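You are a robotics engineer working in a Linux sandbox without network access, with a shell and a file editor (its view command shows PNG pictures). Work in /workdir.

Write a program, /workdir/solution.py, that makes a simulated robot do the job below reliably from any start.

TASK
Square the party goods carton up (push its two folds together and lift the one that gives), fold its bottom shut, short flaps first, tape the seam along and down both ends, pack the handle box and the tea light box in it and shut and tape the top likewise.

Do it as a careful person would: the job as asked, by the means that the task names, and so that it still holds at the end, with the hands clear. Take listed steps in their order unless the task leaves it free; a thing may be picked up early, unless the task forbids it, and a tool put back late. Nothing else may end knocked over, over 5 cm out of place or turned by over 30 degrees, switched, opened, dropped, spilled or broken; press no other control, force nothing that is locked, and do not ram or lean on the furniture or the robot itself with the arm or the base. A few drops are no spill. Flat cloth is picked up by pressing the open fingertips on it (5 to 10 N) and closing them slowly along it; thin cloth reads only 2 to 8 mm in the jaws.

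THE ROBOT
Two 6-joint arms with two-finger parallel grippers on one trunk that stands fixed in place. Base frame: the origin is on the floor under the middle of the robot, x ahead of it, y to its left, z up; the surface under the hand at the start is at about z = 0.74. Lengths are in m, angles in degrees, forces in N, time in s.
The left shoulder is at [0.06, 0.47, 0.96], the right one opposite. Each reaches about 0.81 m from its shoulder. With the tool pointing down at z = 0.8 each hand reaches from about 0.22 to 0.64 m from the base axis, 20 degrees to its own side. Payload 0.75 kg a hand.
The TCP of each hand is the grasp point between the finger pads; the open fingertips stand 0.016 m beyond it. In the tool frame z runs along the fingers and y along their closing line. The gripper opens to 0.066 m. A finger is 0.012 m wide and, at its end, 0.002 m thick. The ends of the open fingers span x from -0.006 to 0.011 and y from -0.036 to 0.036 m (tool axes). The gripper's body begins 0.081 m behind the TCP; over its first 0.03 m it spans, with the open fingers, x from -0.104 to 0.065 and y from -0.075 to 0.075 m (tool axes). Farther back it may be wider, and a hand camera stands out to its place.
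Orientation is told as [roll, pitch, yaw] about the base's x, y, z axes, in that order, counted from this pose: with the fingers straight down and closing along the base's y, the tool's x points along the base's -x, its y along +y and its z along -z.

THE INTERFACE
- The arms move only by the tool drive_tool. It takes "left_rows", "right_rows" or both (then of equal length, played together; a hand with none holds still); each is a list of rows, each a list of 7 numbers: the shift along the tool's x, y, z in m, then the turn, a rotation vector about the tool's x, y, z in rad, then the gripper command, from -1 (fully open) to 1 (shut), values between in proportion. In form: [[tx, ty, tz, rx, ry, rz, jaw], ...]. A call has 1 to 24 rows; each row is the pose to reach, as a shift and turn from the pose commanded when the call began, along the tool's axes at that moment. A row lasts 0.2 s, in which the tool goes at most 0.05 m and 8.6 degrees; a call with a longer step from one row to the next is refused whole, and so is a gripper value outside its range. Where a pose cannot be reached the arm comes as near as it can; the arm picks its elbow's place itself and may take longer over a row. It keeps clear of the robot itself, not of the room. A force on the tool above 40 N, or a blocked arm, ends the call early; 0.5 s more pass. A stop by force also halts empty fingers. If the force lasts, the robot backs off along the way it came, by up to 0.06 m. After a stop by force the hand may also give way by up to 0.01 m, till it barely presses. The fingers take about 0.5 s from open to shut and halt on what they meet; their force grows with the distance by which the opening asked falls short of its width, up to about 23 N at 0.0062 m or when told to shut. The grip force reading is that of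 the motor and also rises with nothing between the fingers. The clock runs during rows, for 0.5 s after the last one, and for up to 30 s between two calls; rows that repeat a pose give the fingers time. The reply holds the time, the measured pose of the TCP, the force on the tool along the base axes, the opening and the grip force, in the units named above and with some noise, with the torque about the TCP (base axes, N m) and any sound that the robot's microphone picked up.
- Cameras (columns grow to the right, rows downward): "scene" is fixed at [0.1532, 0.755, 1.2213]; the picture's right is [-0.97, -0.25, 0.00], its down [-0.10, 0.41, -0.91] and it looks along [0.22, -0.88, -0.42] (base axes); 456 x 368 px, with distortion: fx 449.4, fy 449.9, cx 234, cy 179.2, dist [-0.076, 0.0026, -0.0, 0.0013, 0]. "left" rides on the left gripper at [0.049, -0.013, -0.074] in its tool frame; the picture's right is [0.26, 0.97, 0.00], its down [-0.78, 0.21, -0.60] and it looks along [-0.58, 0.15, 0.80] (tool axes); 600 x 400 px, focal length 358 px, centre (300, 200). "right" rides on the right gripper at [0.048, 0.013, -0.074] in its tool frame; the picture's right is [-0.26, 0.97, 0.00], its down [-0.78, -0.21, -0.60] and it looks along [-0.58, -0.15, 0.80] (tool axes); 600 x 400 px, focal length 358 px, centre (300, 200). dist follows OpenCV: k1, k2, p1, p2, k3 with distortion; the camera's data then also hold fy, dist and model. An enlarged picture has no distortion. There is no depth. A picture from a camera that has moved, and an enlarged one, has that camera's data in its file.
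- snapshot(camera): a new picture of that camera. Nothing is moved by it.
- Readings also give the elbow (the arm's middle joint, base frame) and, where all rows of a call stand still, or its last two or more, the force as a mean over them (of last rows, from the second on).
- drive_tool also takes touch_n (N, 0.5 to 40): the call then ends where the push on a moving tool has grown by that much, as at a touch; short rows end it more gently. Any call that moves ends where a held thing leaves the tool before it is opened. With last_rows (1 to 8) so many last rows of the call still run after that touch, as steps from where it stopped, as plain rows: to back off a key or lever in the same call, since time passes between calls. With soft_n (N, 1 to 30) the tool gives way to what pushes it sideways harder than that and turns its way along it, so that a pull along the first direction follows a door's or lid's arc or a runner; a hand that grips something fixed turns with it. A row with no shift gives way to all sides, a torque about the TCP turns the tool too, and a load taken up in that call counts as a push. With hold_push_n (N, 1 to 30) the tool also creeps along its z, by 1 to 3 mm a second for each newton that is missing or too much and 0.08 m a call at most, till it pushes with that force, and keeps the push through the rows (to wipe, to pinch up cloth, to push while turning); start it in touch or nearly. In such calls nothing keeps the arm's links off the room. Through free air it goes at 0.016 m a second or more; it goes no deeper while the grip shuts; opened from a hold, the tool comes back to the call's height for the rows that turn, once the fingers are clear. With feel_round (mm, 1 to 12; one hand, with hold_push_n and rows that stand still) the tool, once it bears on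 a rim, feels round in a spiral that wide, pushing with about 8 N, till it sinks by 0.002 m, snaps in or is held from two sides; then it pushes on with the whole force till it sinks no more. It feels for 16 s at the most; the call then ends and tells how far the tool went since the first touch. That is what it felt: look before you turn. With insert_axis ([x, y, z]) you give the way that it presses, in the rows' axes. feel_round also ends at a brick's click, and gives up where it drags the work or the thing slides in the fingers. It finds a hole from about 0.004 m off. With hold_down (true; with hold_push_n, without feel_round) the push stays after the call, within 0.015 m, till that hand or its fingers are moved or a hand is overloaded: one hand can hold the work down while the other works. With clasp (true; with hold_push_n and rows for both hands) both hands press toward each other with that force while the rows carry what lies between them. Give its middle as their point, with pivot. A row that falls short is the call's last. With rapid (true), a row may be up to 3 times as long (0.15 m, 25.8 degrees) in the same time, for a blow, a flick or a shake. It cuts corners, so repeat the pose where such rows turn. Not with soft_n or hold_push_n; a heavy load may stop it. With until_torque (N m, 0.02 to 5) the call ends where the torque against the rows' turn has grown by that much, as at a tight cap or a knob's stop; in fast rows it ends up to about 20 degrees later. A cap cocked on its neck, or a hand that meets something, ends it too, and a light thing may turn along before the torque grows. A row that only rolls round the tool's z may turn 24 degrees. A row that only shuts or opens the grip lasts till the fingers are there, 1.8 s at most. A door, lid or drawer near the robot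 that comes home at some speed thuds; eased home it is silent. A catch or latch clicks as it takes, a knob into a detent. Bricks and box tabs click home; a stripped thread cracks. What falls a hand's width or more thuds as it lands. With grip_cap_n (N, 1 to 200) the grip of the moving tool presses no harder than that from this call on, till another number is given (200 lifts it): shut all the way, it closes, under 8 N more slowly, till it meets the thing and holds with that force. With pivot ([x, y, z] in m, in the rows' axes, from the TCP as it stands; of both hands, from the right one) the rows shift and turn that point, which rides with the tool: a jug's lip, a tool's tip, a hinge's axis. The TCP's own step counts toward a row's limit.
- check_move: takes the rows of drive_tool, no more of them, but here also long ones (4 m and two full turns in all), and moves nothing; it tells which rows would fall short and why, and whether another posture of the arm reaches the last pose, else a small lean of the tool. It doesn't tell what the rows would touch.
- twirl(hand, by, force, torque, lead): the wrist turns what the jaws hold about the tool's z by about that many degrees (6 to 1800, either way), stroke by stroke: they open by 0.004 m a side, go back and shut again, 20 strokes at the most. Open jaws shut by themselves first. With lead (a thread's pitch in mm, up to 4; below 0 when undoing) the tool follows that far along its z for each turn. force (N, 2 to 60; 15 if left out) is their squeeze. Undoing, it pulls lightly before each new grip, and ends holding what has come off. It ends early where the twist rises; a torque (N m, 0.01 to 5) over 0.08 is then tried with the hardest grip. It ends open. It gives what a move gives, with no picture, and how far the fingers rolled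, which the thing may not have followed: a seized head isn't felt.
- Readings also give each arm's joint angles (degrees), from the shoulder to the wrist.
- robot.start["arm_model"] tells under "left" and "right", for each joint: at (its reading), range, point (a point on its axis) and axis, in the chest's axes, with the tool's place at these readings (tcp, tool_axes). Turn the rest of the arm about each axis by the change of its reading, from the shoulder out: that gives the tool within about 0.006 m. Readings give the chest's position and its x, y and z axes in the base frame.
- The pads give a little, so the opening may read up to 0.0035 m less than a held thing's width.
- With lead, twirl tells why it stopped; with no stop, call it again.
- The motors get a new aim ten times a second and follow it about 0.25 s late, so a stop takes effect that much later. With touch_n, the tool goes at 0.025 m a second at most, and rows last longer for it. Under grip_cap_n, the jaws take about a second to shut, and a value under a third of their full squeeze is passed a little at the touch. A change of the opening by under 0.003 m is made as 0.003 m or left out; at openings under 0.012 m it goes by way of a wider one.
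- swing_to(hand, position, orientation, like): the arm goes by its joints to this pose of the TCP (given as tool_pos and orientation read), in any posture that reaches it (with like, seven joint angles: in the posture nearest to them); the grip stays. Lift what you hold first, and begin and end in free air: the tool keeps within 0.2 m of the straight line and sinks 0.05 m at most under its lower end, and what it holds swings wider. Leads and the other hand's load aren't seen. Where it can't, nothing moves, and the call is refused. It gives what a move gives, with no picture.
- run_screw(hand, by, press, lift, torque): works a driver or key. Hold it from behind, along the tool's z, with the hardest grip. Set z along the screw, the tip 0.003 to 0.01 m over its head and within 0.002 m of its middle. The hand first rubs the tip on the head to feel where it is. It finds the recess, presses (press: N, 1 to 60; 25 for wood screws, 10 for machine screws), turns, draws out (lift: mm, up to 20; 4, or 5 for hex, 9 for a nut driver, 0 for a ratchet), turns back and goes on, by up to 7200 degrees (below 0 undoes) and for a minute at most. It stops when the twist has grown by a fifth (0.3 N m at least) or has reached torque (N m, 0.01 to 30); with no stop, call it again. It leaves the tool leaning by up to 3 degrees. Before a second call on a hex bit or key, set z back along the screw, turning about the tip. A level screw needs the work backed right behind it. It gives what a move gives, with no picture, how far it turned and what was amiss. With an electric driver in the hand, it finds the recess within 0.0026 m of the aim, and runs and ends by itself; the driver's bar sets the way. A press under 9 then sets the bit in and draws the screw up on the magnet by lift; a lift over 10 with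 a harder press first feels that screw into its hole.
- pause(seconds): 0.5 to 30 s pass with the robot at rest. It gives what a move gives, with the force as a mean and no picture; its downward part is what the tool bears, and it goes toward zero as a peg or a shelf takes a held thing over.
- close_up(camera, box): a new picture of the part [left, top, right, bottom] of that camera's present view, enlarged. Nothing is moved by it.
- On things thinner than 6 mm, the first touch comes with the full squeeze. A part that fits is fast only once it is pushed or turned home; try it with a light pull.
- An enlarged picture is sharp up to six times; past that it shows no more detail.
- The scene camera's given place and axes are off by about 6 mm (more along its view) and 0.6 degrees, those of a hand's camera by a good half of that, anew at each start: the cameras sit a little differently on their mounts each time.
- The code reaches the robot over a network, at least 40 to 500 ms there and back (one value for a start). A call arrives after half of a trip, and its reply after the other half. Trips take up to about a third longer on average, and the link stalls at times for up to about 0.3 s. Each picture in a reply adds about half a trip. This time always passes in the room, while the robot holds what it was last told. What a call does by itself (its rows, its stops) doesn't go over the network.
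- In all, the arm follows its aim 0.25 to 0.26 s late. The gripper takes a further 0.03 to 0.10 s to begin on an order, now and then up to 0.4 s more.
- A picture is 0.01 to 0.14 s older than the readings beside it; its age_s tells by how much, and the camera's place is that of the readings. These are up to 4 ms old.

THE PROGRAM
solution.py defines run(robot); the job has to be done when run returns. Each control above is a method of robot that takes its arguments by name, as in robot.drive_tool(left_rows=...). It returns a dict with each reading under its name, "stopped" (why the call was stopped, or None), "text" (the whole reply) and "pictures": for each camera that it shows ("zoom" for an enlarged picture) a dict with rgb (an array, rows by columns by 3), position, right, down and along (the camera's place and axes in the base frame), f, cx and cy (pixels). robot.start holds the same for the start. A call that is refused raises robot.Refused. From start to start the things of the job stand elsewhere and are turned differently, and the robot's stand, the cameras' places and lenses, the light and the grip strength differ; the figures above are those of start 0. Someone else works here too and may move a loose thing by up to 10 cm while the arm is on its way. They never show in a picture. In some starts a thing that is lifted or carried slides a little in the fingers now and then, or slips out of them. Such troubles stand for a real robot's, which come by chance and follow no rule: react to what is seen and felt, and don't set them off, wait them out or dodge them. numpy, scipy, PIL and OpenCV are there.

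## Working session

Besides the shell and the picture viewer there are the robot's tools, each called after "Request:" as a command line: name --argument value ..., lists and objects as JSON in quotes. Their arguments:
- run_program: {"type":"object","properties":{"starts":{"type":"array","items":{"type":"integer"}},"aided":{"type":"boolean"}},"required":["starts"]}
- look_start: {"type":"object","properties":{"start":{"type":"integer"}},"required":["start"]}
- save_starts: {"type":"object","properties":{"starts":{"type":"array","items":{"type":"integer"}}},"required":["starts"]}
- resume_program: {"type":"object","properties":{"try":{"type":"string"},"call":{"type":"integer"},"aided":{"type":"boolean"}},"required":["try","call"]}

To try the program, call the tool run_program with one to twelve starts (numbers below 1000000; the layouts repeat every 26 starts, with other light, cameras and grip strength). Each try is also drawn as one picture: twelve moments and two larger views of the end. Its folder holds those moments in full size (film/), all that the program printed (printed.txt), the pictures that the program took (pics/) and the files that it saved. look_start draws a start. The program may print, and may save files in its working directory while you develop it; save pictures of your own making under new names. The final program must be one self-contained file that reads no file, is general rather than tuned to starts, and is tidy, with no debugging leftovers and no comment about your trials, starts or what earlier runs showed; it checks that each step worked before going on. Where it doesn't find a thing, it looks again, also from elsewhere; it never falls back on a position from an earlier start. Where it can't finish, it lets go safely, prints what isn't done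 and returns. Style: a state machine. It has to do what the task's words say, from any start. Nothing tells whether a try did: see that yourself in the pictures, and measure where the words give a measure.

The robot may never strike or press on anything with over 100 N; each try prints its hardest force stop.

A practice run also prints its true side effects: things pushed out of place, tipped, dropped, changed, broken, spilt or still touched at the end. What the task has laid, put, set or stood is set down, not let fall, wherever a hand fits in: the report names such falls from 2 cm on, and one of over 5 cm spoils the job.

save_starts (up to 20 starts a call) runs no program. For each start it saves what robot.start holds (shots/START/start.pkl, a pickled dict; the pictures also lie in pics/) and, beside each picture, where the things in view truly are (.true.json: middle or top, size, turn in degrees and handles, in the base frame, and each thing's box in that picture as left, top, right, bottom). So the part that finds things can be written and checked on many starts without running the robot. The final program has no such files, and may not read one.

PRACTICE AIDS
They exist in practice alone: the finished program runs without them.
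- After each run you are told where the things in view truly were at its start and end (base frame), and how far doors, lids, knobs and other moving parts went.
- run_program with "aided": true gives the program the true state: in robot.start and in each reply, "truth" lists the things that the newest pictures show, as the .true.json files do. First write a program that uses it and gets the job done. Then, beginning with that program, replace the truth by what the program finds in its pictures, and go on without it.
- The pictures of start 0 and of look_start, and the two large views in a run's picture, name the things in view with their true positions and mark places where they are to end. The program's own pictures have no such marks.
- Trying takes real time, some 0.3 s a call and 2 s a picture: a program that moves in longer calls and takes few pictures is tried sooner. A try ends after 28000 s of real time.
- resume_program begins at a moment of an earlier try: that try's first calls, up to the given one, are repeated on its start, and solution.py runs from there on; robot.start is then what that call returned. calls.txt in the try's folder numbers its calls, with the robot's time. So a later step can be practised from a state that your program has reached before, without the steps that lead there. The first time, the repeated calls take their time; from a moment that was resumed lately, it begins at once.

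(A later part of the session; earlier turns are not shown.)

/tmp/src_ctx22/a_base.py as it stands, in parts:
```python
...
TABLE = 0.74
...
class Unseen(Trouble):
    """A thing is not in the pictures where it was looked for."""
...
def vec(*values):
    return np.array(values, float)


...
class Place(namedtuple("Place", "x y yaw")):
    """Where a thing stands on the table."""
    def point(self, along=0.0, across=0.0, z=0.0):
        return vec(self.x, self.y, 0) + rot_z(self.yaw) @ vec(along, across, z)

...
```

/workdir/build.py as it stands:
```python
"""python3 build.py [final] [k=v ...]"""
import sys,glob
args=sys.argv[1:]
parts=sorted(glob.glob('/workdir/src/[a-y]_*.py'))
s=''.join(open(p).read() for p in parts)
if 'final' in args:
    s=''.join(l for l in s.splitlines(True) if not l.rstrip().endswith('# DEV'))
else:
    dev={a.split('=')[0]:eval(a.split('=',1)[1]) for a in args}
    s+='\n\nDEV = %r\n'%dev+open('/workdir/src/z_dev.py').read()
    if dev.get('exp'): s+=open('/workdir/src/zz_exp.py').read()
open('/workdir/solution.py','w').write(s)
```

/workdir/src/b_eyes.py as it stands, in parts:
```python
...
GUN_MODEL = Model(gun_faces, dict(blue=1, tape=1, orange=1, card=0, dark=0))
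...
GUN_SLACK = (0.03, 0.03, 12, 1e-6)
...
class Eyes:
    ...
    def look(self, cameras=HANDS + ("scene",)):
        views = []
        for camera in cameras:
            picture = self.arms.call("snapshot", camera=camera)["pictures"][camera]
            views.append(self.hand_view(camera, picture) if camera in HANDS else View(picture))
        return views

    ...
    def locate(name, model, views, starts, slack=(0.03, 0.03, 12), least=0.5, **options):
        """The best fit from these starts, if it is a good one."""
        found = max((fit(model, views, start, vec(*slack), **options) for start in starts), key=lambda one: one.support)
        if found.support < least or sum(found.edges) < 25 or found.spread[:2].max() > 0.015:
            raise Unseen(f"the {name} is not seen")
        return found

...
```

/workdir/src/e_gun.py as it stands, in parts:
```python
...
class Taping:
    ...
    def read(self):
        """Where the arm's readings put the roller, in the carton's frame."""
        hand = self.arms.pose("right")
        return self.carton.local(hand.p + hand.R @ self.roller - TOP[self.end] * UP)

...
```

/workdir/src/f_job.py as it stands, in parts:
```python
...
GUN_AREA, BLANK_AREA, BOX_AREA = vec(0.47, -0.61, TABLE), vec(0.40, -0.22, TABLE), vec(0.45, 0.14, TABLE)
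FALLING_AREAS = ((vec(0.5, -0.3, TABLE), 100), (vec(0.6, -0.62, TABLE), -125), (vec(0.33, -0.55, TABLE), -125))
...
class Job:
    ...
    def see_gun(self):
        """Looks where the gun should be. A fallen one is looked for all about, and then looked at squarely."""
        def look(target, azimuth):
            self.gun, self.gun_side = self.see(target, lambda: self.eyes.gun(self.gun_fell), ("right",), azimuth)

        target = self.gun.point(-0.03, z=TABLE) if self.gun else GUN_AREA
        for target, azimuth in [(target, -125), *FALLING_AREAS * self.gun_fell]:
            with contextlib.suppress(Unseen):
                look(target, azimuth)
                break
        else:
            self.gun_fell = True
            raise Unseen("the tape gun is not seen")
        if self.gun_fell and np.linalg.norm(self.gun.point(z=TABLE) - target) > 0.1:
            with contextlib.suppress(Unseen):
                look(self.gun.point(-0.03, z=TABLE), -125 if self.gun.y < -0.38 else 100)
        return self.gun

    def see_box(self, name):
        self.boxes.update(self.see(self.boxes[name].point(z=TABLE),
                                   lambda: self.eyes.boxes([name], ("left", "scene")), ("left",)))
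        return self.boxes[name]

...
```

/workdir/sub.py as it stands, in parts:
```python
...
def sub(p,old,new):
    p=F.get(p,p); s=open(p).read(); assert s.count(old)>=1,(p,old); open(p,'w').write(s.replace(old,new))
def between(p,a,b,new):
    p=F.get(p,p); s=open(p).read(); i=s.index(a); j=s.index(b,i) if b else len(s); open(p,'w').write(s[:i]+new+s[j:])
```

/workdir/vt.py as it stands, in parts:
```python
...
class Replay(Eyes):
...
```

```bash
cd /workdir && sed -n 330,580p src/b_eyes.py; cat /tmp/g.py
```

```text
def darkness(view, carton, z, size):
    """How much darker the carton's top is in marks of up to this size than around them."""
    level = np.log(from_above(view, view.rgb[..., 0].astype(np.float32), carton, z) + 4)
    return (ndimage.grey_closing(level, size) - level) * from_above(view, view.clear, carton, z)


def on_seam(view, carton, z):
    """The view with its camera moved so that the seam, bare or taped, lies where it should, as far as it shows."""
    tape = from_above(view, view.shares["tape"], carton, z)
    band = 3 * ndimage.uniform_filter1d(tape, 96, axis=1) - 2 * ndimage.uniform_filter1d(tape, 144, axis=1)
    marks = np.minimum(darkness(view, carton, z, (1, 15)), 0.5) + 0.2 * band

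    def strength(line):
        columns = (line[0] + sind(line[1]) * ALONGS - ACROSSES[0]) / 0.0005
        unlikely = (line[0] / 0.015) ** 2 + (line[1] / 5) ** 2
        return sample(marks, np.stack([columns, np.arange(len(ALONGS))], axis=-1)).mean() - 0.03 * unlikely

    shift, turn = max(itertools.product(around(0, 0.02, 0.0005), around(0, 6, 0.3)), key=strength)
    print("      seam %.0f %.1f %.2f" % (shift * 1e3, turn, strength((shift, turn))))  # DEV
    return view.carried(Place(*carton.point(0, shift)[:2], carton.yaw + turn), carton)


def blue_on_table(views):
    """The first of the views that shows the gun's blue over the right half of the table, and about where."""
    for view in views:
        position, rays = view.rays(np.argwhere(view.shares["blue"] > 0.6)[:, ::-1].astype(float))
        depths = (TABLE + 0.04 - position[2]) / np.minimum(rays[:, 2], -1e-3)
        points = (position + depths[:, None] * rays)[:, :2]
        near = np.all(np.abs(points - (0.47, -0.5)) < (0.35, 0.48), axis=1)
        if np.sum(depths[near] ** 2) / view.focal.prod() > 0.0008:
            return view, np.median(points[near], axis=0)
    raise Unseen("the tape gun is not seen")


def sunk_edge(views, found, end, flap):
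    """How sharply all the views show a short flap's free edge at or below the rim, against the carton's dark inside."""
    levels = [np.log(view.rgb.astype(np.float32) + 8).transpose(2, 0, 1) for view in views]

    def steps(angle):
        faces = standing_faces(end, found.values[3], angle, angle, 0, 0)
        hinge, length, width = moved(faces, vec(*found.values[:2], 0), rot_z(found.values[2]))[4 * flap - 7]
        for view, channels, correction in zip(views, levels, found.corrections):
            pixels = view.project(hinge + width + np.linspace(0.2, 0.8, 12)[:, None] * length, correction)
            across = 3 * unit((pixels[-1] - pixels[0])[::-1] * (1, -1))
            yield np.linalg.norm([np.median(sample(level, pixels + across) - sample(level, pixels - across))
                                  for level in channels])

    return max(min(steps(angle)) for angle in range(81, 121, 2))


Standing = namedtuple("Standing", "place skew short_flaps long_flaps")

# How far the short and the long flaps are folded in at the stages of shutting one end.
UPRIGHT, BROKEN, CREASED, AJAR, SPRUNG, CLOSED = (0, 0), (32, 0), (95, 0), (92, 25), (90, 50), (90, 90)


class Eyes:
    """Finds the things in fresh pictures."""

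    def __init__(self, arms):
        self.arms = arms
        self.mounts = {hand: [] for hand in HANDS}
        self.astride = None

    def look(self, cameras=HANDS + ("scene",)):
        views = []
        for camera in cameras:
            picture = self.arms.call("snapshot", camera=camera)["pictures"][camera]
            views.append(self.hand_view(camera, picture) if camera in HANDS else View(picture))
        return views

    def hand_view(self, hand, picture):
        """The open fingers in the first pictures show how far the camera sits off its given place."""
        pose, mounts = self.arms.pose(hand), self.mounts[hand]
        view = View(picture, pose.p)
        if len(mounts) < 5 and self.arms.width(hand) > 0.065:
            fingers = Model(lambda: moved(finger_faces(0.03), pose.p, pose.R), dict(dark=1))
            found = fit(fingers, [view.pinned(None, 0.004)], np.zeros(3), vec(1e-6, 1e-6, 1e-4))
            if found.support > 0.5:
                mounts.append(found.corrections[0, 3:6] @ pose.R)
        if mounts:
            view.position = view.position + pose.R @ np.median(mounts, axis=0)
        for corner, one, other in moved(finger_faces(0.05), pose.p, pose.R):
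            outline = view.project(corner + np.array([0 * one, one, one + other, other])).astype(np.int32)
            cv2.fillConvexPoly(view.clear, outline, 0)
        view.clear = cv2.erode(view.clear, np.ones((17, 17)))
        return view

    @staticmethod
    def locate(name, model, views, starts, slack=(0.03, 0.03, 12), least=0.5, **options):
        """The best fit from these starts, if it is a good one."""
        found = max((fit(model, views, start, vec(*slack), **options) for start in starts), key=lambda one: one.support)
        if found.support < least or sum(found.edges) < 25 or found.spread[:2].max() > 0.015:
            raise Unseen(f"the {name} is not seen")
        return found

    def gun(self, fallen):
        """Where the gun lies and on which side: as it is laid out or, after a fall, in any way."""
        views = self.look(("right", "scene"))
        if fallen:
            view, (x, y) = blue_on_table(views)
            starts = [search(FALLEN_GUN, [view], around(x, 0.15, 0.0125), around(y, 0.15, 0.0125), around(yaw, 40, 10),
                             [(side,)]) for yaw in (0, 90, 180, 270) for side in (HUB_UP, ON_EDGE, HUB_DOWN)]
            starts = [max((fit(FALLEN_GUN, [view], start, vec(*GUN_SLACK)) for start in starts),
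                          key=lambda one: one.support * sum(one.edges) ** 0.5).values]
        else:
            starts = [search(GUN_MODEL, views, around(0.5, 0.26, 0.015), around(-0.6, 0.26, 0.015), around(12, 60, 10),
                             [(HUB_UP,)])]
        x, y, yaw, side = self.locate("tape gun", GUN_MODEL, views, starts, GUN_SLACK, 0.45).values
        return Place(x, y, wrap(yaw)), round(side)

    def gun_below(self, prior, side):
        views = self.look(("right",))
        start = search(GUN_MODEL, views, around(prior.x, 0.09, 0.006), around(prior.y, 0.06, 0.006), [prior.yaw],
                       [(side,)])
        return Place(*self.locate("tape gun", GUN_MODEL, views, [start, vec(*prior, side)], GUN_SLACK).values[:3])

    def boxes(self, names, cameras=HANDS + ("scene",)):
        views, places = self.look(cameras), {}
        for name in names:
            model = box_model(name)
            start = search(model._replace(colours=dict(model.colours, dark=0)), views,
                           around(0.46, 0.28, 0.015), around(0.16, 0.32, 0.015), range(-90, 90, 15))
            places[name] = Place(*self.locate(name, model, views, [start], least=0.42).values)
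        return places

    def box_below(self, name, prior):
        model, views = box_model(name), self.look(("left",))
        start = search(model, views, around(prior.x, 0.04, 0.005), around(prior.y, 0.04, 0.005),
                       around(prior.yaw, 12, 6))
        return Place(*self.locate(name, model, views, [start, vec(*prior)]).values)

    def packed(self, name, carton):
        """Whether the left hand, from above, sees the box's colour in the carton."""
        (view,), (length, width, height) = self.look(("left",)), BOX_SIZES[name]
        patches = cv2.morphologyEx(np.float32(view.shares[BOX_COLOURS[name]] > 0.6), cv2.MORPH_OPEN, np.ones((5, 5)))
        area = from_above(view, patches, carton, TABLE + 2 * BOARD + height).sum() * CELL_AREA
        print("      colour area", round(area / (length * width), 2))  # DEV
        return area > 0.2 * length * width

    def fit_lying(self, views, flat):
        model = Model(tube_faces, CARD)
        starts = [search(model, views, around(0.42, 0.2, 0.02), around(-0.12, 0.26, 0.02), around(90, 42, 7),
                         [(opening,)]) for opening in ((2,) if flat else (2, 35, 62, 76))]
        return self.locate("carton", model, views, starts, (0.03, 0.03, 12, 0.5 if flat else 15))

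    def fit_standing(self, views, prior, end, stages):
        model = Model(lambda *own: standing_faces(end, *own), CARD)
        starts = [search(model, views, around(prior.x, 0.14, 0.014), around(prior.y, 0.14, 0.014),
                         around(prior.yaw, 40, 8), [(0, short, short, long, long)]) for short, long in stages]
        return self.locate("carton", model, views, starts, (0.03, 0.03, 12, 6, 25, 25, 10, 10))

    def lying(self, flat):
        """The carton on its side: the middle of the wall that it lies on, and how far it is open."""
        values = self.fit_lying(self.look(), flat).values
        return Place(*values[:3]), values[3]

    def standing(self, prior, end, stages, cameras=HANDS + ("scene",)):
        """The standing carton, at one of the stages, with how far it is out of square and its flaps' angles."""
        values = self.fit_standing(self.look(cameras), prior, end, stages).values
        return Standing(Place(*values[:3]), values[3], values[4:6], values[6:])

    def short_flaps(self, prior, end):
        """The standing carton, and whether both its short flaps stay down."""
        views = self.look()
        found = self.fit_standing(views, prior, end, (BROKEN, CREASED))
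        print("      sunk", [round(sunk_edge(views[:2], found, end, flap), 2) for flap in (0, 1)])  # DEV
        return Place(*found.values[:3]), all(sunk_edge(views[:2], found, end, flap) > 0.3 for flap in (0, 1))

    def stands(self, prior):
        """Whether the opened carton looks more like standing on its end than like lying on its side."""
        views, supports = self.look(), {}
        with contextlib.suppress(Unseen):
            found = self.fit_standing(views, prior, "bottom", [UPRIGHT])
            supports[True] = found.support - 0.005 * np.abs(found.values[4:]).max()
        with contextlib.suppress(Unseen):
            supports[False] = self.fit_lying(views, False).support
        if not supports:
            raise Unseen("the carton is not seen")
        return max(supports, key=supports.get)

    def shut(self, carton, end):
        """The left hand's view of the shut carton, with the camera set right by its outline and its seam."""
        model, views = Model(lambda: standing_faces(end, 0, 90, 90, 90, 90), CARD), self.look(("left",))
        starts = [vec(*carton.point(0, across)[:2], carton.yaw) for across in (0, -0.018, 0.018)]
        found = self.locate("carton", model, views, starts, (0.009, 0.012, 2), least=0.25)
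        view = views[0].pinned(found.corrections[0], 1e-4).carried(Place(*found.values), carton)
        return on_seam(view, carton, TOP[end])

    def seam_closed(self, carton, end):
        """Whether the left hand, astride the seam, sees the long flaps cover the dark gap between the short ones."""
        try:
            view = self.shut(carton, end)
        except Unseen:
            return False
        gap = ndimage.binary_opening(darkness(view, carton, TOP[end], (81, 161)) > 0.7, np.ones((9, 17)))
        return gap[np.ix_(np.abs(ALONGS) < 0.06, np.abs(ACROSSES) < 0.06)].sum() * CELL_AREA < 0.0006

    def roller(self, carton, end, guess):
        """The held gun's roller, as the left hand sees it from astride the seam."""
        view = self.shut(carton, end)
        self.astride = view.position, view.axes
        hand = self.arms.pose("right")
        lid = cuboid((-HALF_LENGTH - 0.004, -HALF_WIDTH, TABLE), (HALF_LENGTH, HALF_WIDTH, TOP[end]))[-1:]
        view = view.without(moved(lid, carton.point(), rot_z(carton.yaw)))

        def held(swing, slide, nod):
            axes = hand.R @ rot_y(swing - 90) @ rot_z(nod) @ rot_x(180)
            return hand.p[2] * UP - axes @ (GUN_GRIP - vec(slide, 0, 0)), axes

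        model = Model(lambda *own: moved(tape_faces(), *held(*own)), dict(tape=1, orange=1, card=-0.5, dark=0))
        swing = math.degrees(math.atan2(guess[0], guess[2]))
        start = search(model, [view], around(hand.p[0], 0.004, 0.004), around(hand.p[1], 0.004, 0.004), [0],
                       itertools.product(around(swing, 30, 2), around(0.005, 0.036, 0.009), [0]))
        values = self.locate("roller", model, [view], [vec(*hand.p[:2], *start[2:])],
                             (0.004, 0.004, 1e-4, 10, 0.015, 3), reaches=(16, 12, 12, 8, 8, 6, 6)).values
        origin, axes = held(*values[3:])
        return vec(*values[:2], 0) + origin + axes @ GUN_ROLLER

    def roller_ahead(self, carton, end, along):
        """How far across the seam the roller is, by the tape over it, which glare may pale to card's colour."""
        (view,) = self.look(("left",))
        view.position, view.axes = self.astride
        grid = np.stack(np.meshgrid([along], ACROSSES, TOP[end] + around(0.024, 0.014, 0.002)), axis=-1)[:, 0]
        tape = sample(view.shares["tape"] + view.shares["orange"] + 0.5 * view.shares["card"],
                      view.project(carton.point() + grid @ rot_z(carton.yaw).T)).mean(axis=1)
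        band = 3 * ndimage.uniform_filter1d(tape, 96) - 2 * ndimage.uniform_filter1d(tape, 144)
        print("      band %.2f" % band.max())  # DEV
        if band.max() < 0.6:
            raise Unseen("the roller is not seen")
        return vec(along, ACROSSES[band > band.max() - 0.05].mean())

    def roller_on_top(self, carton, end, guess):
        """How far along and across the seam the roller is, by its black end as seen from the left."""
        dark = darkness(self.shut(carton, end), carton, TOP[end], (25, 50)) > 0.8
        window = (np.abs(ALONGS - guess) < 0.04) & (np.abs(ALONGS) < 0.1)
        rows, columns = np.nonzero(dark & window[:, None] & (np.abs(ACROSSES) > 0.003) & (ACROSSES > -0.066))
        if len(rows) < 40:
            raise Unseen("the roller is not seen")
        last = np.argsort(columns)[:20]
        return vec(ALONGS[rows[last]].mean(), ACROSSES[columns[last]].mean() + ROLLER_END)

    def bare_seam(self, carton, end):
        """How much of the shut carton's seam has no tape on it."""
        view = self.shut(carton, end)
        seam = np.ix_(np.abs(ALONGS) < 0.112, np.abs(ACROSSES) < 0.018)
        tape, clear = (from_above(view, image, carton, TOP[end])[seam].mean(axis=1)
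                       for image in (view.shares["tape"] + view.shares["orange"], view.clear))
        covered = tape > 0.4
        return 0.001 * np.sum(~covered & (clear > 0.9))
import sys; sys.path.insert(0,'/workdir')
exec(open('/workdir/vt.py').read())
import io,contextlib,re,os
if os.environ.get('X'): exec(os.environ['X'])
for d in [d for a in sys.argv[1:] for d in load(a)]:
    if d['call']<20: continue
    r=Replay(d); t=time.time(); g=d['truth'].get('blue tape gun') if 'blue tape gun' in d['fresh'] else None
    if not g: continue
    try:
        out,side=r.gun(1) if d['kind']=='gun' else (r.gun_below(Place(*d['args'][0][2]),d['args'][1] if len(d['args'])>1 else 0),-1)
        f=r.last[-1][3]; e=err(out,true_gun(d)); ts=round(g['tilt']/90)
        bad=(side>=0 and side!=ts) or abs(wrap(out[2]-g['yaw']))>10 or np.hypot(*(vec(*out[:2])-true_gun(d)[:2]))>0.06
        out='%s side %d/%d %.2f %s spr %.0f %s'%(e,side,ts,f.support,[int(x) for x in f.edges],f.spread[:2].max()*1e3,'BAD' if bad else '')
    except Exception as e: out=repr(e)
    print(d['file'][4:].replace('start','').replace('look_',''),out,'%.0fs'%(time.time()-t),flush=True)
```

```bash
cd /workdir && cat > /tmp/e1.py <<'EOF'
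from sub import *
between('f', '''        target = self.gun.point(-0.03, z=TABLE) if self.gun else GUN_AREA
''', '''    def see_box(self, name):''', '''        target = self.gun.point(-0.03, z=TABLE) if self.gun else GUN_AREA
        for target, azimuth in [(target, -125), *FALLING_AREAS * self.gun_fell]:
            with contextlib.suppress(Unseen):
                look(target, azimuth)
                if self.gun_fell and np.linalg.norm(self.gun.point(z=TABLE) - target) > 0.1:
                    look(self.gun.point(-0.03, z=TABLE), -125 if self.gun.y < -0.38 else 100)
                return self.gun
        self.gun_fell = True
        raise Unseen("the tape gun is not seen")

''')
sub('b', '''    def gun(self, fallen):''', '''    def fit_gun(self, views, starts, least):
        with contextlib.suppress(Unseen):
            return self.locate("tape gun", GUN_MODEL, views, starts, GUN_SLACK, least).values
        return self.locate("tape gun", PALE_GUN, views, starts, GUN_SLACK, least).values

    def gun(self, fallen):''')
sub('b', '''self.locate("tape gun", GUN_MODEL, views, starts, GUN_SLACK, 0.45).values
        return Place(x''', '''self.fit_gun(views, starts, 0.45)
        return Place(x''')
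sub('b', '''Place(*self.locate("tape gun", GUN_MODEL, views, [start, vec(*prior, side)], GUN_SLACK).values[:3])''', '''Place(*self.fit_gun(views, [start, vec(*prior, side)], 0.5)[:3])''')
EOF
cat sub.py; python3 /tmp/e1.py; sed -i 's/FALLEN_GUN/PALE_GUN/g' src/b_eyes.py; grep -n "fit_lying" src/z_dev.py; sed -n '/def see_gun/,/def see_lying/p' src/f_job.py
```

```text
import os; os.chdir('/workdir')
F=dict(a='src/a_base.py',b='src/b_eyes.py',c='src/c_hands.py',d='src/d_boxes.py',e='src/e_gun.py',f='src/f_job.py',z='src/z_dev.py')
def sub(p,old,new):
    p=F.get(p,p); s=open(p).read(); assert s.count(old)>=1,(p,old); open(p,'w').write(s.replace(old,new))
def between(p,a,b,new):
    p=F.get(p,p); s=open(p).read(); i=s.index(a); j=s.index(b,i) if b else len(s); open(p,'w').write(s[:i]+new+s[j:])
69:for kind in [k for k in vars(Eyes) if not k.startswith("_") and k not in ("look", "hand_view", "locate", "shut", "fit_lying", "fit_standing")]: logged(kind)
    def see_gun(self):
        """Looks where the gun should be. A fallen one is looked for all about, and then looked at squarely."""
        def look(target, azimuth):
            self.gun, self.gun_side = self.see(target, lambda: self.eyes.gun(self.gun_fell), ("right",), azimuth)

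        target = self.gun.point(-0.03, z=TABLE) if self.gun else GUN_AREA
        for target, azimuth in [(target, -125), *FALLING_AREAS * self.gun_fell]:
            with contextlib.suppress(Unseen):
                look(target, azimuth)
                if self.gun_fell and np.linalg.norm(self.gun.point(z=TABLE) - target) > 0.1:
                    look(self.gun.point(-0.03, z=TABLE), -125 if self.gun.y < -0.38 else 100)
                return self.gun
        self.gun_fell = True
        raise Unseen("the tape gun is not seen")

    def see_box(self, name):
        self.boxes.update(self.see(self.boxes[name].point(z=TABLE),
                                   lambda: self.eyes.boxes([name], ("left", "scene")), ("left",)))
        return self.boxes[name]

    def see_lying(self):
```

```bash
cd /workdir && sed -i 's/"fit_lying", "fit_standing")\]/"fit_lying", "fit_standing", "fit_gun")]/' src/z_dev.py && python3 build.py troubles=12 && cat vt.py | head -50; python3 /tmp/g.py '148_start5/look_*_gun*.pkl' '148_start3/look_*_gun_below.pkl' 2>&1 | tail -50
```

```text
import sys,time; sys.path.insert(0,'/workdir')
from looks import *
exec(open('/workdir/src/a_base.py').read()+open('/workdir/src/b_eyes.py').read())
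np.set_printoptions(precision=3,suppress=True,linewidth=200)
def views_of(d,cams=('left','right','scene')):
    return [View(d['pictures'][c], vec(*d['hands'][c][0]) if c!='scene' else None) for c in cams if c in d['pictures']]
PAL=dict(mat=(0,160,0),card=(200,160,110),tape=(255,200,0),orange=(255,80,0),purple=(170,0,255),blue=(0,90,255),light=(255,255,255),dark=(40,40,40))
def classes(v): return sum(s[...,None]*np.array(PAL[k]) for k,s in v.shares.items())
def overlay(v,model,values,corr,crop=True):
    faces=placed(model,values); edges=edge_spots(faces,np.ptp(faces[:, 0], axis=0).max()/60)
    keep,n,off,sharp=find_outline(v,v.evidence(model.colours),faces,edges,corr,6)
    px=v.project(spots(faces,edges[0][keep],edges[1][keep]),corr)
    im=cv2.resize(np.clip((v.rgb/255)**0.7*255,0,255).astype(np.uint8),None,fx=3,fy=3,interpolation=cv2.INTER_CUBIC)
    for p,o,s in zip(px,off,sharp):
        cv2.circle(im,tuple(int(x) for x in p*3+1.5),2,(0,255,255) if s and abs(o)<2.5 else (255,0,0) if abs(o)>=2.5 else (255,255,255),-1)
    if crop and len(px):
        c=(px.min(0)+px.max(0))/2*3; h=max(np.ptp(px,axis=0).max()*3*0.6,90)
        im=cv2.getRectSubPix(im,(int(2*h),int(1.6*h)),tuple(float(x) for x in c))
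    return im
def true_standing(d,near):
    t=d['truth']
    if 'carton' not in d['fresh'] or 'carton back wall' not in d['fresh']: return None
    c=(vec(*t['carton']['centre'])+vec(*t['carton back wall']['centre']))/2
    return vec(c[0],c[1],near+wrap(t['carton']['yaw']-near,180))
class Replay(Eyes):
    def __init__(self,d):
        class A:
            def pose(s,h): return Pose(*d['hands'][h])
            def width(s,h): return d['hands'][h][2]
            def call(s,tool,camera): return dict(pictures=d['pictures'])
        Eyes.__init__(self,A()); self.d=d; self.last=[]
        if 'mounts' in d: self.mounts=copy.deepcopy(d['mounts'])
        self.astride=d.get('astride')
    def look(self,cameras=('left','right','scene')): self.V=Eyes.look(self,[c for c in cameras if c in self.d['pictures']]); return self.V
    def locate(self,name,model,views,starts,slack=(0.03,0.03,12),least=0,**k):
        F=[fit(model,views,s,vec(*slack),**k) for s in starts]; i=int(np.argmax([f.support for f in F])); self.all=F
        self.last.append((model,views,starts[i],F[i])); return F[i]
    def again(self):
        d=self.d; return getattr(self,d['kind'])(*[Place(*a[2]) if isinstance(a,tuple) and len(a)==3 and isinstance(a[0],str) and a[0]=='@' else a for a in d['args']],**d['options'])
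    def info(self,i=-1):
        m,V,s,f=self.last[i]
        return 'sup %.2f %s spr %s rot %s sw %s ds %s'%(f.support,[int(x) for x in f.edges],(f.spread[:3]*(1e3,1e3,1)).round(1),np.degrees(np.linalg.norm(f.corrections[:,:3],axis=1)).round(1),f.corrections[:,6].round(1),((f.values-s)[:3]*(1e3,1e3,1)).round(0))
    def pics(self,i=-1):
        m,V,s,f=self.last[i]; return [(overlay(v,m,f.values,c),self.d['file']) for v,c in zip(V,f.corrections)]
def err(p,t,period=360): return '%5.1f %5.1f %5.1f'%((p[0]-t[0])*1e3,(p[1]-t[1])*1e3,wrap(p[2]-t[2],period))
def true_gun(d):
    if 'blue tape gun' not in d['truth']: return (0,0,0)
    g=d['truth']['blue tape gun']; return (*Place(*g["handles"][0][:2], g["yaw"]).point(0.13, 0.0265)[:2], g["yaw"])
def true_of(d,n,add=0): t=d['truth'][n]; return (*t['centre'][:2],t['yaw']+add)
def true_roller(d):
5/038_gun -45.5 -19.6   9.6 side 1/1 0.35 [34, 15] spr 9  3s
5/041_gun -38.5   7.2   7.7 side 1/1 0.46 [57, 17] spr 11  3s
5/044_gun -122.3 126.5  78.4 side 1/1 0.64 [0, 63] spr 22 BAD 2s
5/047_gun -22.8 -25.2   3.5 side 1/1 0.43 [79, 17] spr 11  3s
5/061_gun -18.8 -22.9   3.7 side 1/1 0.50 [90, 15] spr 9  3s
5/064_gun -96.2  91.5  71.1 side 1/1 0.55 [0, 55] spr 13 BAD 2s
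5/067_gun -115.8 117.1  92.1 side 1/1 0.53 [0, 59] spr 13 BAD 2s
5/070_gun  31.7 -43.8 -36.3 side 1/1 0.41 [66, 0] spr 17 BAD 3s
5/076_gun -47.3 -21.2   7.8 side 1/1 0.40 [49, 18] spr 9  3s
5/089_gun_below   2.1  10.3   3.4 side -1/0 0.87 [144] spr 7  0s
5/095_gun_below   0.1   5.5   3.2 side -1/0 0.81 [112] spr 7  0s
5/115_gun_below   1.1   9.5   3.2 side -1/0 0.93 [68] spr 8  0s
5/138_gun   1.2  10.1   2.7 side 0/0 0.88 [183, 148] spr 10  3s
5/141_gun  11.4  10.4   2.3 side 0/0 0.88 [192, 137] spr 9  3s
5/144_gun_below   0.2  -3.5   2.6 side -1/0 0.65 [58] spr 6  0s
5/148_gun_below  -0.2  -2.8   2.5 side -1/0 0.65 [63] spr 7  0s
5/166_gun_below   2.7   7.6   3.1 side -1/0 0.95 [88] spr 8  0s
5/186_gun  12.4  29.5   1.4 side 1/1 0.95 [78, 114] spr 10  2s
5/189_gun  10.9  35.9   0.9 side 1/1 0.93 [208, 104] spr 10  3s
5/195_gun  -6.6  38.4   0.8 side 0/0 0.68 [126, 102] spr 9  3s
5/204_gun_below -21.7  49.7  -8.7 side -1/0 0.07 [2] spr 7  0s
5/220_gun_below -36.1  47.5  -5.4 side -1/0 0.19 [12] spr 8  0s
3/048_gun_below  -5.8  -7.8   0.1 side -1/0 0.53 [40] spr 7  0s
3/062_gun_below  -5.4  -8.0   0.6 side -1/0 0.58 [40] spr 7  0s
3/081_gun_below   3.2   9.9   1.4 side -1/0 0.95 [92] spr 8  0s
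3/112_gun_below  -9.3   8.1   1.8 side -1/2 0.92 [56] spr 10  0s
3/116_gun_below  -9.9   8.8   1.8 side -1/2 0.92 [54] spr 10  0s
3/135_gun_below   8.0 -16.4   2.6 side -1/2 0.28 [43] spr 7  0s
3/152_gun_below -10.2  -0.6   1.8 side -1/2 0.93 [62] spr 9  0s
3/156_gun_below -15.2   4.1   1.5 side -1/2 0.94 [76] spr 8  0s
3/172_gun_below  -2.2  -8.6   1.6 side -1/2 0.88 [68] spr 9  0s
3/178_gun_below  -7.3  -8.7   1.0 side -1/2 0.89 [90] spr 8  0s
3/195_gun_below  -0.6  -0.8   0.9 side -1/0 0.83 [91] spr 6  0s
3/214_gun_below   4.7   9.3   1.1 side -1/0 0.95 [86] spr 8  0s
3/248_gun_below  -3.4  -4.9   1.1 side -1/0 0.81 [92] spr 6  0s
```

```bash
cd /workdir && python3 - <<'EOF'
s=open('/tmp/g.py').read()
s=s.replace("for d in [d for a","""_loc=Replay.locate
def strict(self,name,model,views,starts,slack=(0.03,0.03,12),least=0.5,**k):
    f=_loc(self,name,model,views,starts,slack,least,**k)
    if f.support<least or sum(f.edges)<25 or f.spread[:2].max()>0.015: raise Unseen('%.2f %s'%(f.support,[int(x) for x in f.edges]))
    return f
Replay.locate=strict
for d in [d for a""")
open('/tmp/g.py','w').write(s)
EOF
python3 /tmp/g.py '148_start5/look_*_gun*.pkl' '148_start3/look_*_gun_below.pkl' 2>&1 | tail -50; cat /tmp/p.py; python3 /tmp/p.py 148_start5@204 148_start5@220 148_start3@48 148_start3@135
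```

```text
5/038_gun Unseen('0.30 [54, 37]') 3s
5/041_gun -38.5   7.2   7.7 side 1/1 0.46 [57, 17] spr 11  3s
5/044_gun Unseen('0.54 [0, 76]') 2s
5/047_gun Unseen('0.38 [105, 36]') 3s
5/061_gun -18.8 -22.9   3.7 side 1/1 0.50 [90, 15] spr 9  3s
5/064_gun -96.2  91.5  71.1 side 1/1 0.55 [0, 55] spr 13 BAD 2s
5/067_gun -115.8 117.1  92.1 side 1/1 0.53 [0, 59] spr 13 BAD 2s
5/070_gun Unseen('0.27 [158, 0]') 3s
5/076_gun Unseen('0.30 [83, 35]') 3s
5/089_gun_below   2.1  10.3   3.4 side -1/0 0.87 [144] spr 7  0s
5/095_gun_below   0.1   5.5   3.2 side -1/0 0.81 [112] spr 7  0s
5/115_gun_below   1.1   9.5   3.2 side -1/0 0.93 [68] spr 8  0s
5/138_gun   1.2  10.1   2.7 side 0/0 0.88 [183, 148] spr 10  3s
5/141_gun  11.4  10.4   2.3 side 0/0 0.88 [192, 137] spr 9  3s
5/144_gun_below   0.2  -3.5   2.6 side -1/0 0.65 [58] spr 6  0s
5/148_gun_below  -0.2  -2.8   2.5 side -1/0 0.65 [63] spr 7  0s
5/166_gun_below   2.7   7.6   3.1 side -1/0 0.95 [88] spr 8  0s
5/186_gun  12.4  29.5   1.4 side 1/1 0.95 [78, 114] spr 10  2s
5/189_gun  10.9  35.9   0.9 side 1/1 0.93 [208, 104] spr 10  3s
5/195_gun  -6.6  38.4   0.8 side 0/0 0.68 [126, 102] spr 9  3s
5/204_gun_below Unseen('0.06 [6]') 1s
5/220_gun_below Unseen('0.18 [26]') 1s
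3/048_gun_below  -5.8  -7.8   0.1 side -1/0 0.53 [40] spr 7  0s
3/062_gun_below  -5.4  -8.0   0.6 side -1/0 0.58 [40] spr 7  0s
3/081_gun_below   3.2   9.9   1.4 side -1/0 0.95 [92] spr 8  0s
3/112_gun_below  -9.3   8.1   1.8 side -1/2 0.92 [56] spr 10  0s
3/116_gun_below  -9.9   8.8   1.8 side -1/2 0.92 [54] spr 10  0s
3/135_gun_below Unseen('0.40 [70]') 0s
3/152_gun_below -10.2  -0.6   1.8 side -1/2 0.93 [62] spr 9  0s
3/156_gun_below -15.2   4.1   1.5 side -1/2 0.94 [76] spr 8  0s
3/172_gun_below  -2.2  -8.6   1.6 side -1/2 0.88 [68] spr 9  0s
3/178_gun_below  -7.3  -8.7   1.0 side -1/2 0.89 [90] spr 8  0s
3/195_gun_below  -0.6  -0.8   0.9 side -1/0 0.83 [91] spr 6  0s
3/214_gun_below   4.7   9.3   1.1 side -1/0 0.95 [86] spr 8  0s
3/248_gun_below  -3.4  -4.9   1.1 side -1/0 0.81 [92] spr 6  0s
import sys; sys.path.insert(0,'/workdir')
exec(open('/workdir/vt.py').read())
import io,contextlib
ims=[]
for a in sys.argv[1:]:
    run,call=a.split('@')
    for d in load('%s*/look_%03d_*.pkl'%(run,int(call))):
        r=Replay(d)
        try:
            with contextlib.redirect_stdout(io.StringIO()): out=r.again()
        except Exception as e: out=repr(e)
        print(d['file'],[r.info(i) for i in range(len(r.last))],out)
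        for i,(m,V,s,f) in enumerate(r.last):
            if i==len(r.last)-1 or i==0:
                ims+=[(overlay(v,m,f.values,c,crop=False),d['file']) for v,c in list(zip(V,f.corrections))[:1 if len(r.last)>1 else 3]]
sheet(ims,3,w=600)
148_start5/look_204_gun_below ['sup 0.07 [2] spr [5.7 7.4 2.9] rot [6.8] sw [0.7] ds [34. -2. -9.]'] Place(x=np.float64(0.5076394409490286), y=np.float64(-0.42207700385703173), yaw=np.float64(132.3151659882611))
148_start5/look_220_gun_below ['sup 0.19 [12] spr [6.2 8.3 2.8] rot [4.5] sw [0.7] ds [23.  2. -6.]'] Place(x=np.float64(0.4931868218642652), y=np.float64(-0.42429951945543815), yaw=np.float64(135.57426030475776))
148_start3/look_048_gun_below ['sup 0.53 [40] spr [6.9 5.4 2.9] rot [5.1] sw [0.5] ds [-10. -30.   0.]'] Place(x=np.float64(0.5137488139424664), y=np.float64(-0.5724954938935726), yaw=np.float64(83.11967132257341))
148_start3/look_135_gun_below ['sup 0.28 [43] spr [5.4 7.1 3. ] rot [5.7] sw [-0.3] ds [  5. -17.   2.]'] Place(x=np.float64(0.2798765329426625), y=np.float64(-0.7620740551025555), yaw=np.float64(139.57413608268158))
```

View /workdir/view/a.png

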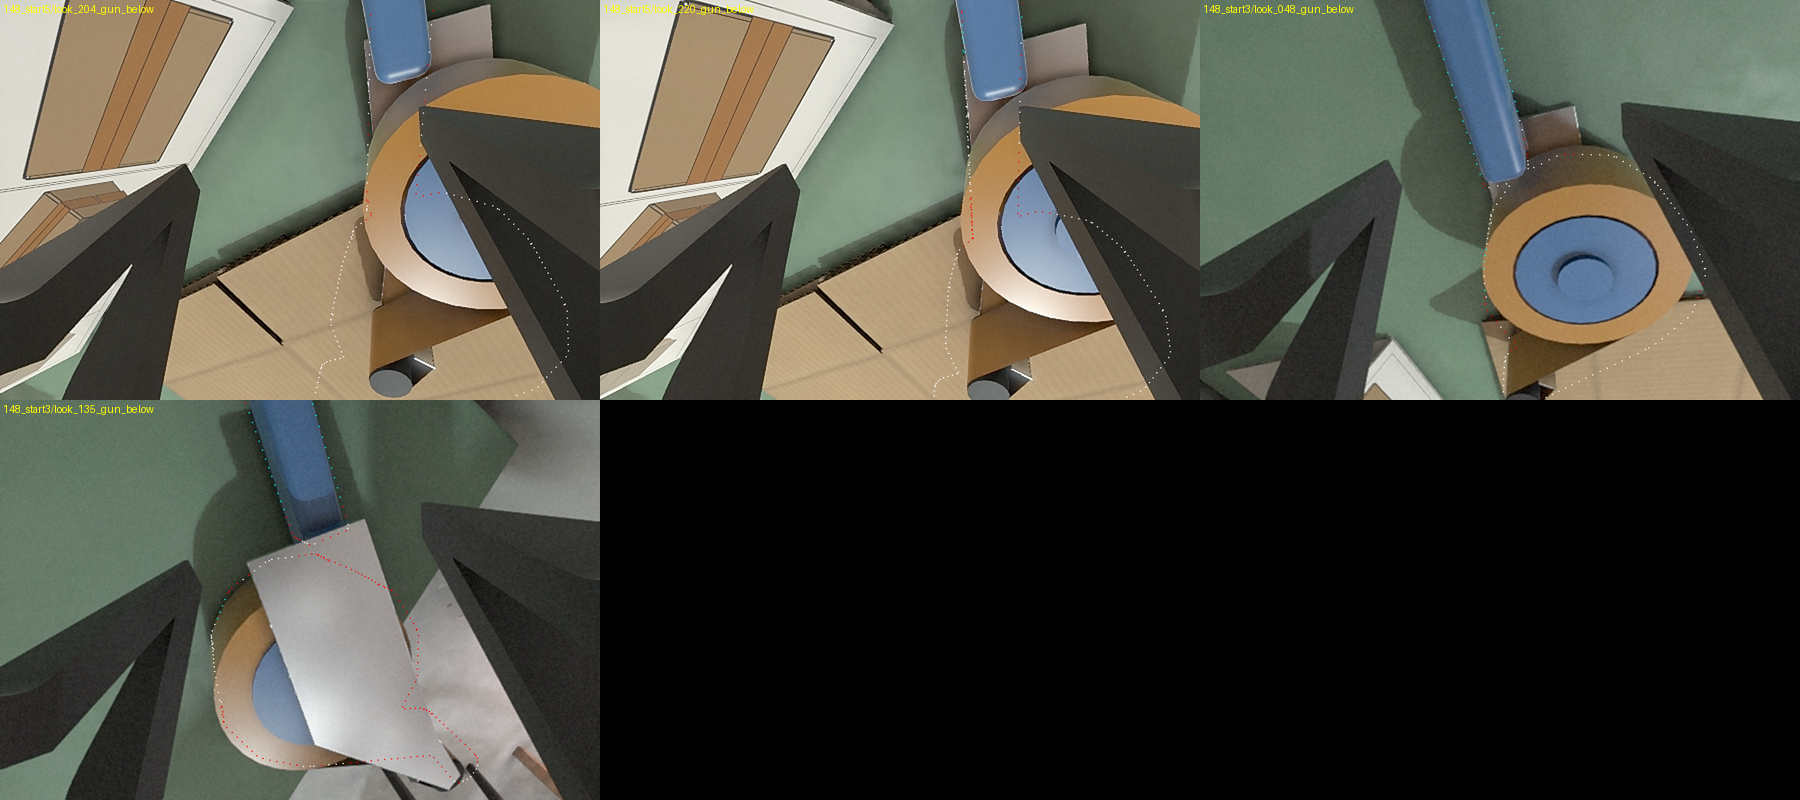

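```bash
cd /workdir && cut -c1-200 runs/145_start132/log.txt | tail -120
```

```text
   [166] standing (394 -35 91.0) skew -7 short [31. 26.] long [-7. -1.] |  sup 0.78 0.80
== [166] bottom crease_short_flaps t=283
== [176] bottom check_short_flaps t=310
      sunk [np.float32(2.44), np.float32(2.91)]
   [180] short_flaps (394 -33 89.3) True |  sup 0.78 0.81
== [180] bottom turn_for_taping t=315
   [184] standing (394 -33 89.2) skew -2 short [96. 88.] long [-8. -2.] |  sup 0.79
flap 0.0025
== [191] bottom turn_for_taping t=338
   [195] standing (369 -132 166.6) skew -3 short [108. 100.] long [ 1. -0.] |  sup 0.80
flap 0.0025
flap 0.0025
flap held back 0.021
== [210] bottom turn_for_taping t=369
   [214] standing (360 -141 163.4) skew -2 short [85. 96.] long [34. 17.] |  sup 0.80 0.82 0.78
== [214] bottom fold_long_flaps t=374
   [228] standing (348 -236 178.2) skew -2 short [89. 85.] long [55. 56.] |  sup 0.74 0.74
      seam 2 0.0 0.01
   [229] seam_closed True sup 0.51 0.51 0.51
== [229] bottom take_gun t=405
   [232] gun (606 -580 27.2) sup 0.74
   [237] gun_below (608 -583 28.9) sup 0.94 0.96
== [249] bottom tape_far_end t=461
   [252] roller UNSEEN sup 0.00 0.01 0.00
   [254] roller UNSEEN sup 0.00 0.02 0.00
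   [256] roller UNSEEN sup 0.00 0.00 0.00
   [258] roller UNSEEN sup 0.00 0.00 0.00
   [260] roller UNSEEN sup 0.00 0.00 0.00
   [262] roller UNSEEN sup 0.00 0.00 0.00
   !! ('the roller is not found over the seam',) [('tape_far_end', 2091), ('line_up', 1694)]
tape_far_end: the roller is not found over the seam
== [262] bottom recover t=477
   left [ 0.2785 -0.1105  0.9284] [74.8, 44.0, 0.0, 51.2, -18.7, 65.3, 40.6] [0.5, 1.6, 0.2] 0.066
   right [ 0.4594 -0.2403  1.1992] [14.6, 0.5, 0.0, 75.9, 39.3, 73.3, -84.2] [11.2, 2.4, 2.0] 0.0217
== [267] bottom return_gun t=491
== [276] bottom check_gun_home t=520
   [279] gun (603 -574 27.8) sup 0.75
== [279] bottom check_tape t=524
   [283] standing (385 -151 227.6) skew -1 short [89. 86.] long [44. 37.] |  sup 0.71 0.75
rips {}
== [283] bottom turn_for_taping t=531
   [287] standing (386 -160 227.8) skew -2 short [88. 85.] long [46. 14.] |  sup 0.77 0.85 0.82
   !! ('the right hand cannot reach [ 0.524 -0.283  1.088]',) [('turn_for_taping', 2060), ('steer_to', 2049), ('roll', 1121), ('swing', 329)]
turn_for_taping: the right hand cannot reach [ 0.524 -0.283  1.088]
== [287] bottom recover t=535
   left [0.2779 0.1488 1.2274] [52.4, 7.6, 0.0, 47.5, 7.3, 112.4, -24.1] [-5.1, 6.2, -9.4] 0.066
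   right [ 0.2763 -0.4523  1.2324] [-9.3, -19.3, 0.0, 76.5, 17.9, 121.2, -79.8] [-3.5, 0.4, -6.5] 0.066
== [290] bottom turn_for_taping t=542
   [294] standing (387 -158 227.7) skew -2 short [97. 85.] long [46. 14.] |  sup 0.76 0.86 0.83
   !! ('the right hand cannot reach [ 0.524 -0.282  1.088]',) [('turn_for_taping', 2060), ('steer_to', 2049), ('roll', 1121), ('swing', 329)]
turn_for_taping: the right hand cannot reach [ 0.524 -0.282  1.088]
== [294] bottom recover t=544
   left [0.2801 0.1378 1.2283] [52.9, 10.5, 0.0, 43.1, 7.7, 113.7, -23.4] [-5.5, 7.3, -10.5] 0.066
   right [ 0.2828 -0.4597  1.2273] [-10.6, -17.6, 0.0, 76.2, 17.5, 121.6, -81.0] [1.3, 0.0, -2.2] 0.066
== [297] bottom turn_for_taping t=551
   [301] standing (386 -159 227.8) skew -2 short [89. 85.] long [45. 14.] |  sup 0.76 0.85 0.83
   !! ('the right hand cannot reach [ 0.524 -0.282  1.088]',) [('turn_for_taping', 2060), ('steer_to', 2049), ('roll', 1121), ('swing', 329)]
turn_for_taping: the right hand cannot reach [ 0.524 -0.282  1.088]
== [301] bottom recover t=553
   left [0.2802 0.1394 1.2261] [53.0, 9.9, 0.0, 44.6, 7.3, 113.1, -23.5] [-3.6, 5.1, -6.0] 0.066
   right [ 0.2823 -0.4565  1.2258] [-9.7, -17.9, 0.0, 76.8, 17.3, 121.2, -80.6] [0.9, 1.6, -2.2] 0.066
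== [304] bottom turn_for_taping t=560
   [308] standing (386 -159 227.9) skew -2 short [96. 84.] long [46. 14.] |  sup 0.76 0.85 0.83
   !! ('the right hand cannot reach [ 0.524 -0.282  1.088]',) [('turn_for_taping', 2060), ('steer_to', 2049), ('roll', 1121), ('swing', 329)]
turn_for_taping: the right hand cannot reach [ 0.524 -0.282  1.088]
== [308] bottom recover t=562
   left [0.2804 0.1407 1.2279] [52.8, 9.6, 0.0, 44.6, 7.4, 113.0, -23.7] [-5.5, 6.6, -8.2] 0.066
   right [ 0.2821 -0.4592  1.2265] [-10.3, -17.8, 0.0, 76.4, 17.2, 121.6, -81.1] [1.2, 0.2, -3.9] 0.066
== [311] bottom turn_for_taping t=569
   [315] standing (386 -159 227.9) skew -2 short [98. 86.] long [46. 14.] |  sup 0.76 0.86 0.83
   !! ('the right hand cannot reach [ 0.524 -0.282  1.088]',) [('turn_for_taping', 2060), ('steer_to', 2049), ('roll', 1121), ('swing', 329)]
turn_for_taping: the right hand cannot reach [ 0.524 -0.282  1.088]
== [315] bottom recover t=571
   left [0.281  0.1399 1.2267] [52.8, 9.6, 0.0, 44.8, 7.3, 112.7, -23.6] [-6.0, 8.4, -10.3] 0.066
   right [ 0.2817 -0.4596  1.2263] [-10.6, -18.0, 0.0, 76.7, 17.4, 121.3, -80.9] [1.8, -0.3, -3.2] 0.066
== [318] bottom turn_for_taping t=578
   [322] standing (387 -159 227.9) skew -2 short [98. 85.] long [46. 14.] |  sup 0.76 0.85 0.83
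   !! ('the right hand cannot reach [ 0.524 -0.282  1.088]',) [('turn_for_taping', 2060), ('steer_to', 2049), ('roll', 1121), ('swing', 329)]
turn_for_taping: the right hand cannot reach [ 0.524 -0.282  1.088]
== [322] bottom recover t=580
   left [0.2787 0.1387 1.2286] [53.1, 10.0, 0.0, 43.9, 7.6, 113.3, -23.2] [-5.4, 7.1, -9.9] 0.066
   right [ 0.2808 -0.4577  1.2274] [-10.0, -18.0, 0.0, 76.4, 17.3, 121.7, -80.5] [-0.1, 1.1, -4.0] 0.066
== [325] bottom turn_for_taping t=587
   [329] standing (387 -158 227.8) skew -2 short [98. 85.] long [46. 14.] |  sup 0.77 0.87 0.84
   !! ('the right hand cannot reach [ 0.524 -0.281  1.088]',) [('turn_for_taping', 2060), ('steer_to', 2049), ('roll', 1121), ('swing', 329)]
turn_for_taping: the right hand cannot reach [ 0.524 -0.281  1.088]
== [329] bottom recover t=589
   left [0.2802 0.1401 1.2292] [52.7, 10.0, 0.0, 43.7, 7.7, 113.5, -23.7] [-5.5, 8.5, -11.4] 0.066
   right [ 0.283  -0.4578  1.2284] [-10.0, -17.5, 0.0, 75.9, 17.3, 121.7, -80.5] [1.3, 0.1, -3.1] 0.066
== [332] bottom turn_for_taping t=596
   [336] standing (386 -159 227.9) skew -2 short [98. 85.] long [46. 14.] |  sup 0.76 0.85 0.82
   !! ('the right hand cannot reach [ 0.523 -0.282  1.088]',) [('turn_for_taping', 2060), ('steer_to', 2049), ('roll', 1121), ('swing', 329)]
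turn_for_taping: the right hand cannot reach [ 0.523 -0.282  1.088]
== [336] bottom recover t=598
   left [0.2808 0.1409 1.2273] [52.6, 9.5, 0.0, 45.0, 7.5, 112.8, -23.6] [-5.3, 8.4, -9.0] 0.066
   right [ 0.2831 -0.4593  1.2261] [-10.4, -17.8, 0.0, 76.6, 17.3, 121.2, -81.0] [1.5, 0.4, -4.1] 0.066
== [339] bottom turn_for_taping t=605
   [343] standing (387 -159 227.8) skew -2 short [98. 85.] long [46. 14.] |  sup 0.76 0.85 0.83
   !! ('the right hand cannot reach [ 0.524 -0.282  1.088]',) [('turn_for_taping', 2060), ('steer_to', 2049), ('roll', 1121), ('swing', 329)]
turn_for_taping: the right hand cannot reach [ 0.524 -0.282  1.088]
== [343] bottom recover t=607
   left [0.2799 0.139  1.229 ] [53.0, 10.4, 0.0, 43.1, 7.4, 113.9, -23.3] [-5.9, 7.5, -10.2] 0.066
   right [ 0.2815 -0.4576  1.2275] [-10.2, -17.9, 0.0, 76.4, 17.5, 121.6, -80.6] [1.1, 0.0, -4.0] 0.066
== [346] bottom turn_for_taping t=614
   [350] standing (387 -159 227.8) skew -2 short [87. 85.] long [46. 14.] |  sup 0.76 0.85 0.83
   !! ('the right hand cannot reach [ 0.524 -0.282  1.088]',) [('turn_for_taping', 2060), ('steer_to', 2049), ('roll', 1121), ('swing', 329)]
turn_for_taping: the right hand cannot reach [ 0.524 -0.282  1.088]
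== [350] bottom recover t=616
   left [0.2794 0.1392 1.2268] [53.0, 9.8, 0.0, 44.5, 7.3, 113.1, -23.6] [-6.5, 8.0, -10.9] 0.066
   right [ 0.2835 -0.4578  1.2261] [-9.9, -17.6, 0.0, 76.4, 17.2, 121.3, -80.8] [0.3, 0.6, -3.4] 0.066
== [353] bottom turn_for_taping t=623
   [357] standing (386 -159 227.9) skew -2 short [98. 85.] long [46. 14.] |  sup 0.76 0.87 0.84
   !! ('the right hand cannot reach [ 0.524 -0.282  1.088]',) [('turn_for_taping', 2060), ('steer_to', 2049), ('roll', 1121), ('swing', 329)]
turn_for_taping: the right hand cannot reach [ 0.524 -0.282  1.088]
== [357] bottom recover t=625
   left [0.28   0.1408 1.2278] [52.7, 9.6, 0.0, 44.6, 7.7, 113.1, -23.5] [-6.2, 8.4, -11.3] 0.066
   right [ 0.283  -0.4588  1.2278] [-10.3, -17.6, 0.0, 76.0, 17.4, 121.7, -80.9] [1.1, 0.9, -3.8] 0.066
== [360] bottom turn_for_taping t=632
== [360] bottom give_up t=632
END bottom None ['fold the bottom shut', 'tape the bottom', 'pack the handle box', 'pack the tea light box', 'fold the top shut', 'tape the top']
```

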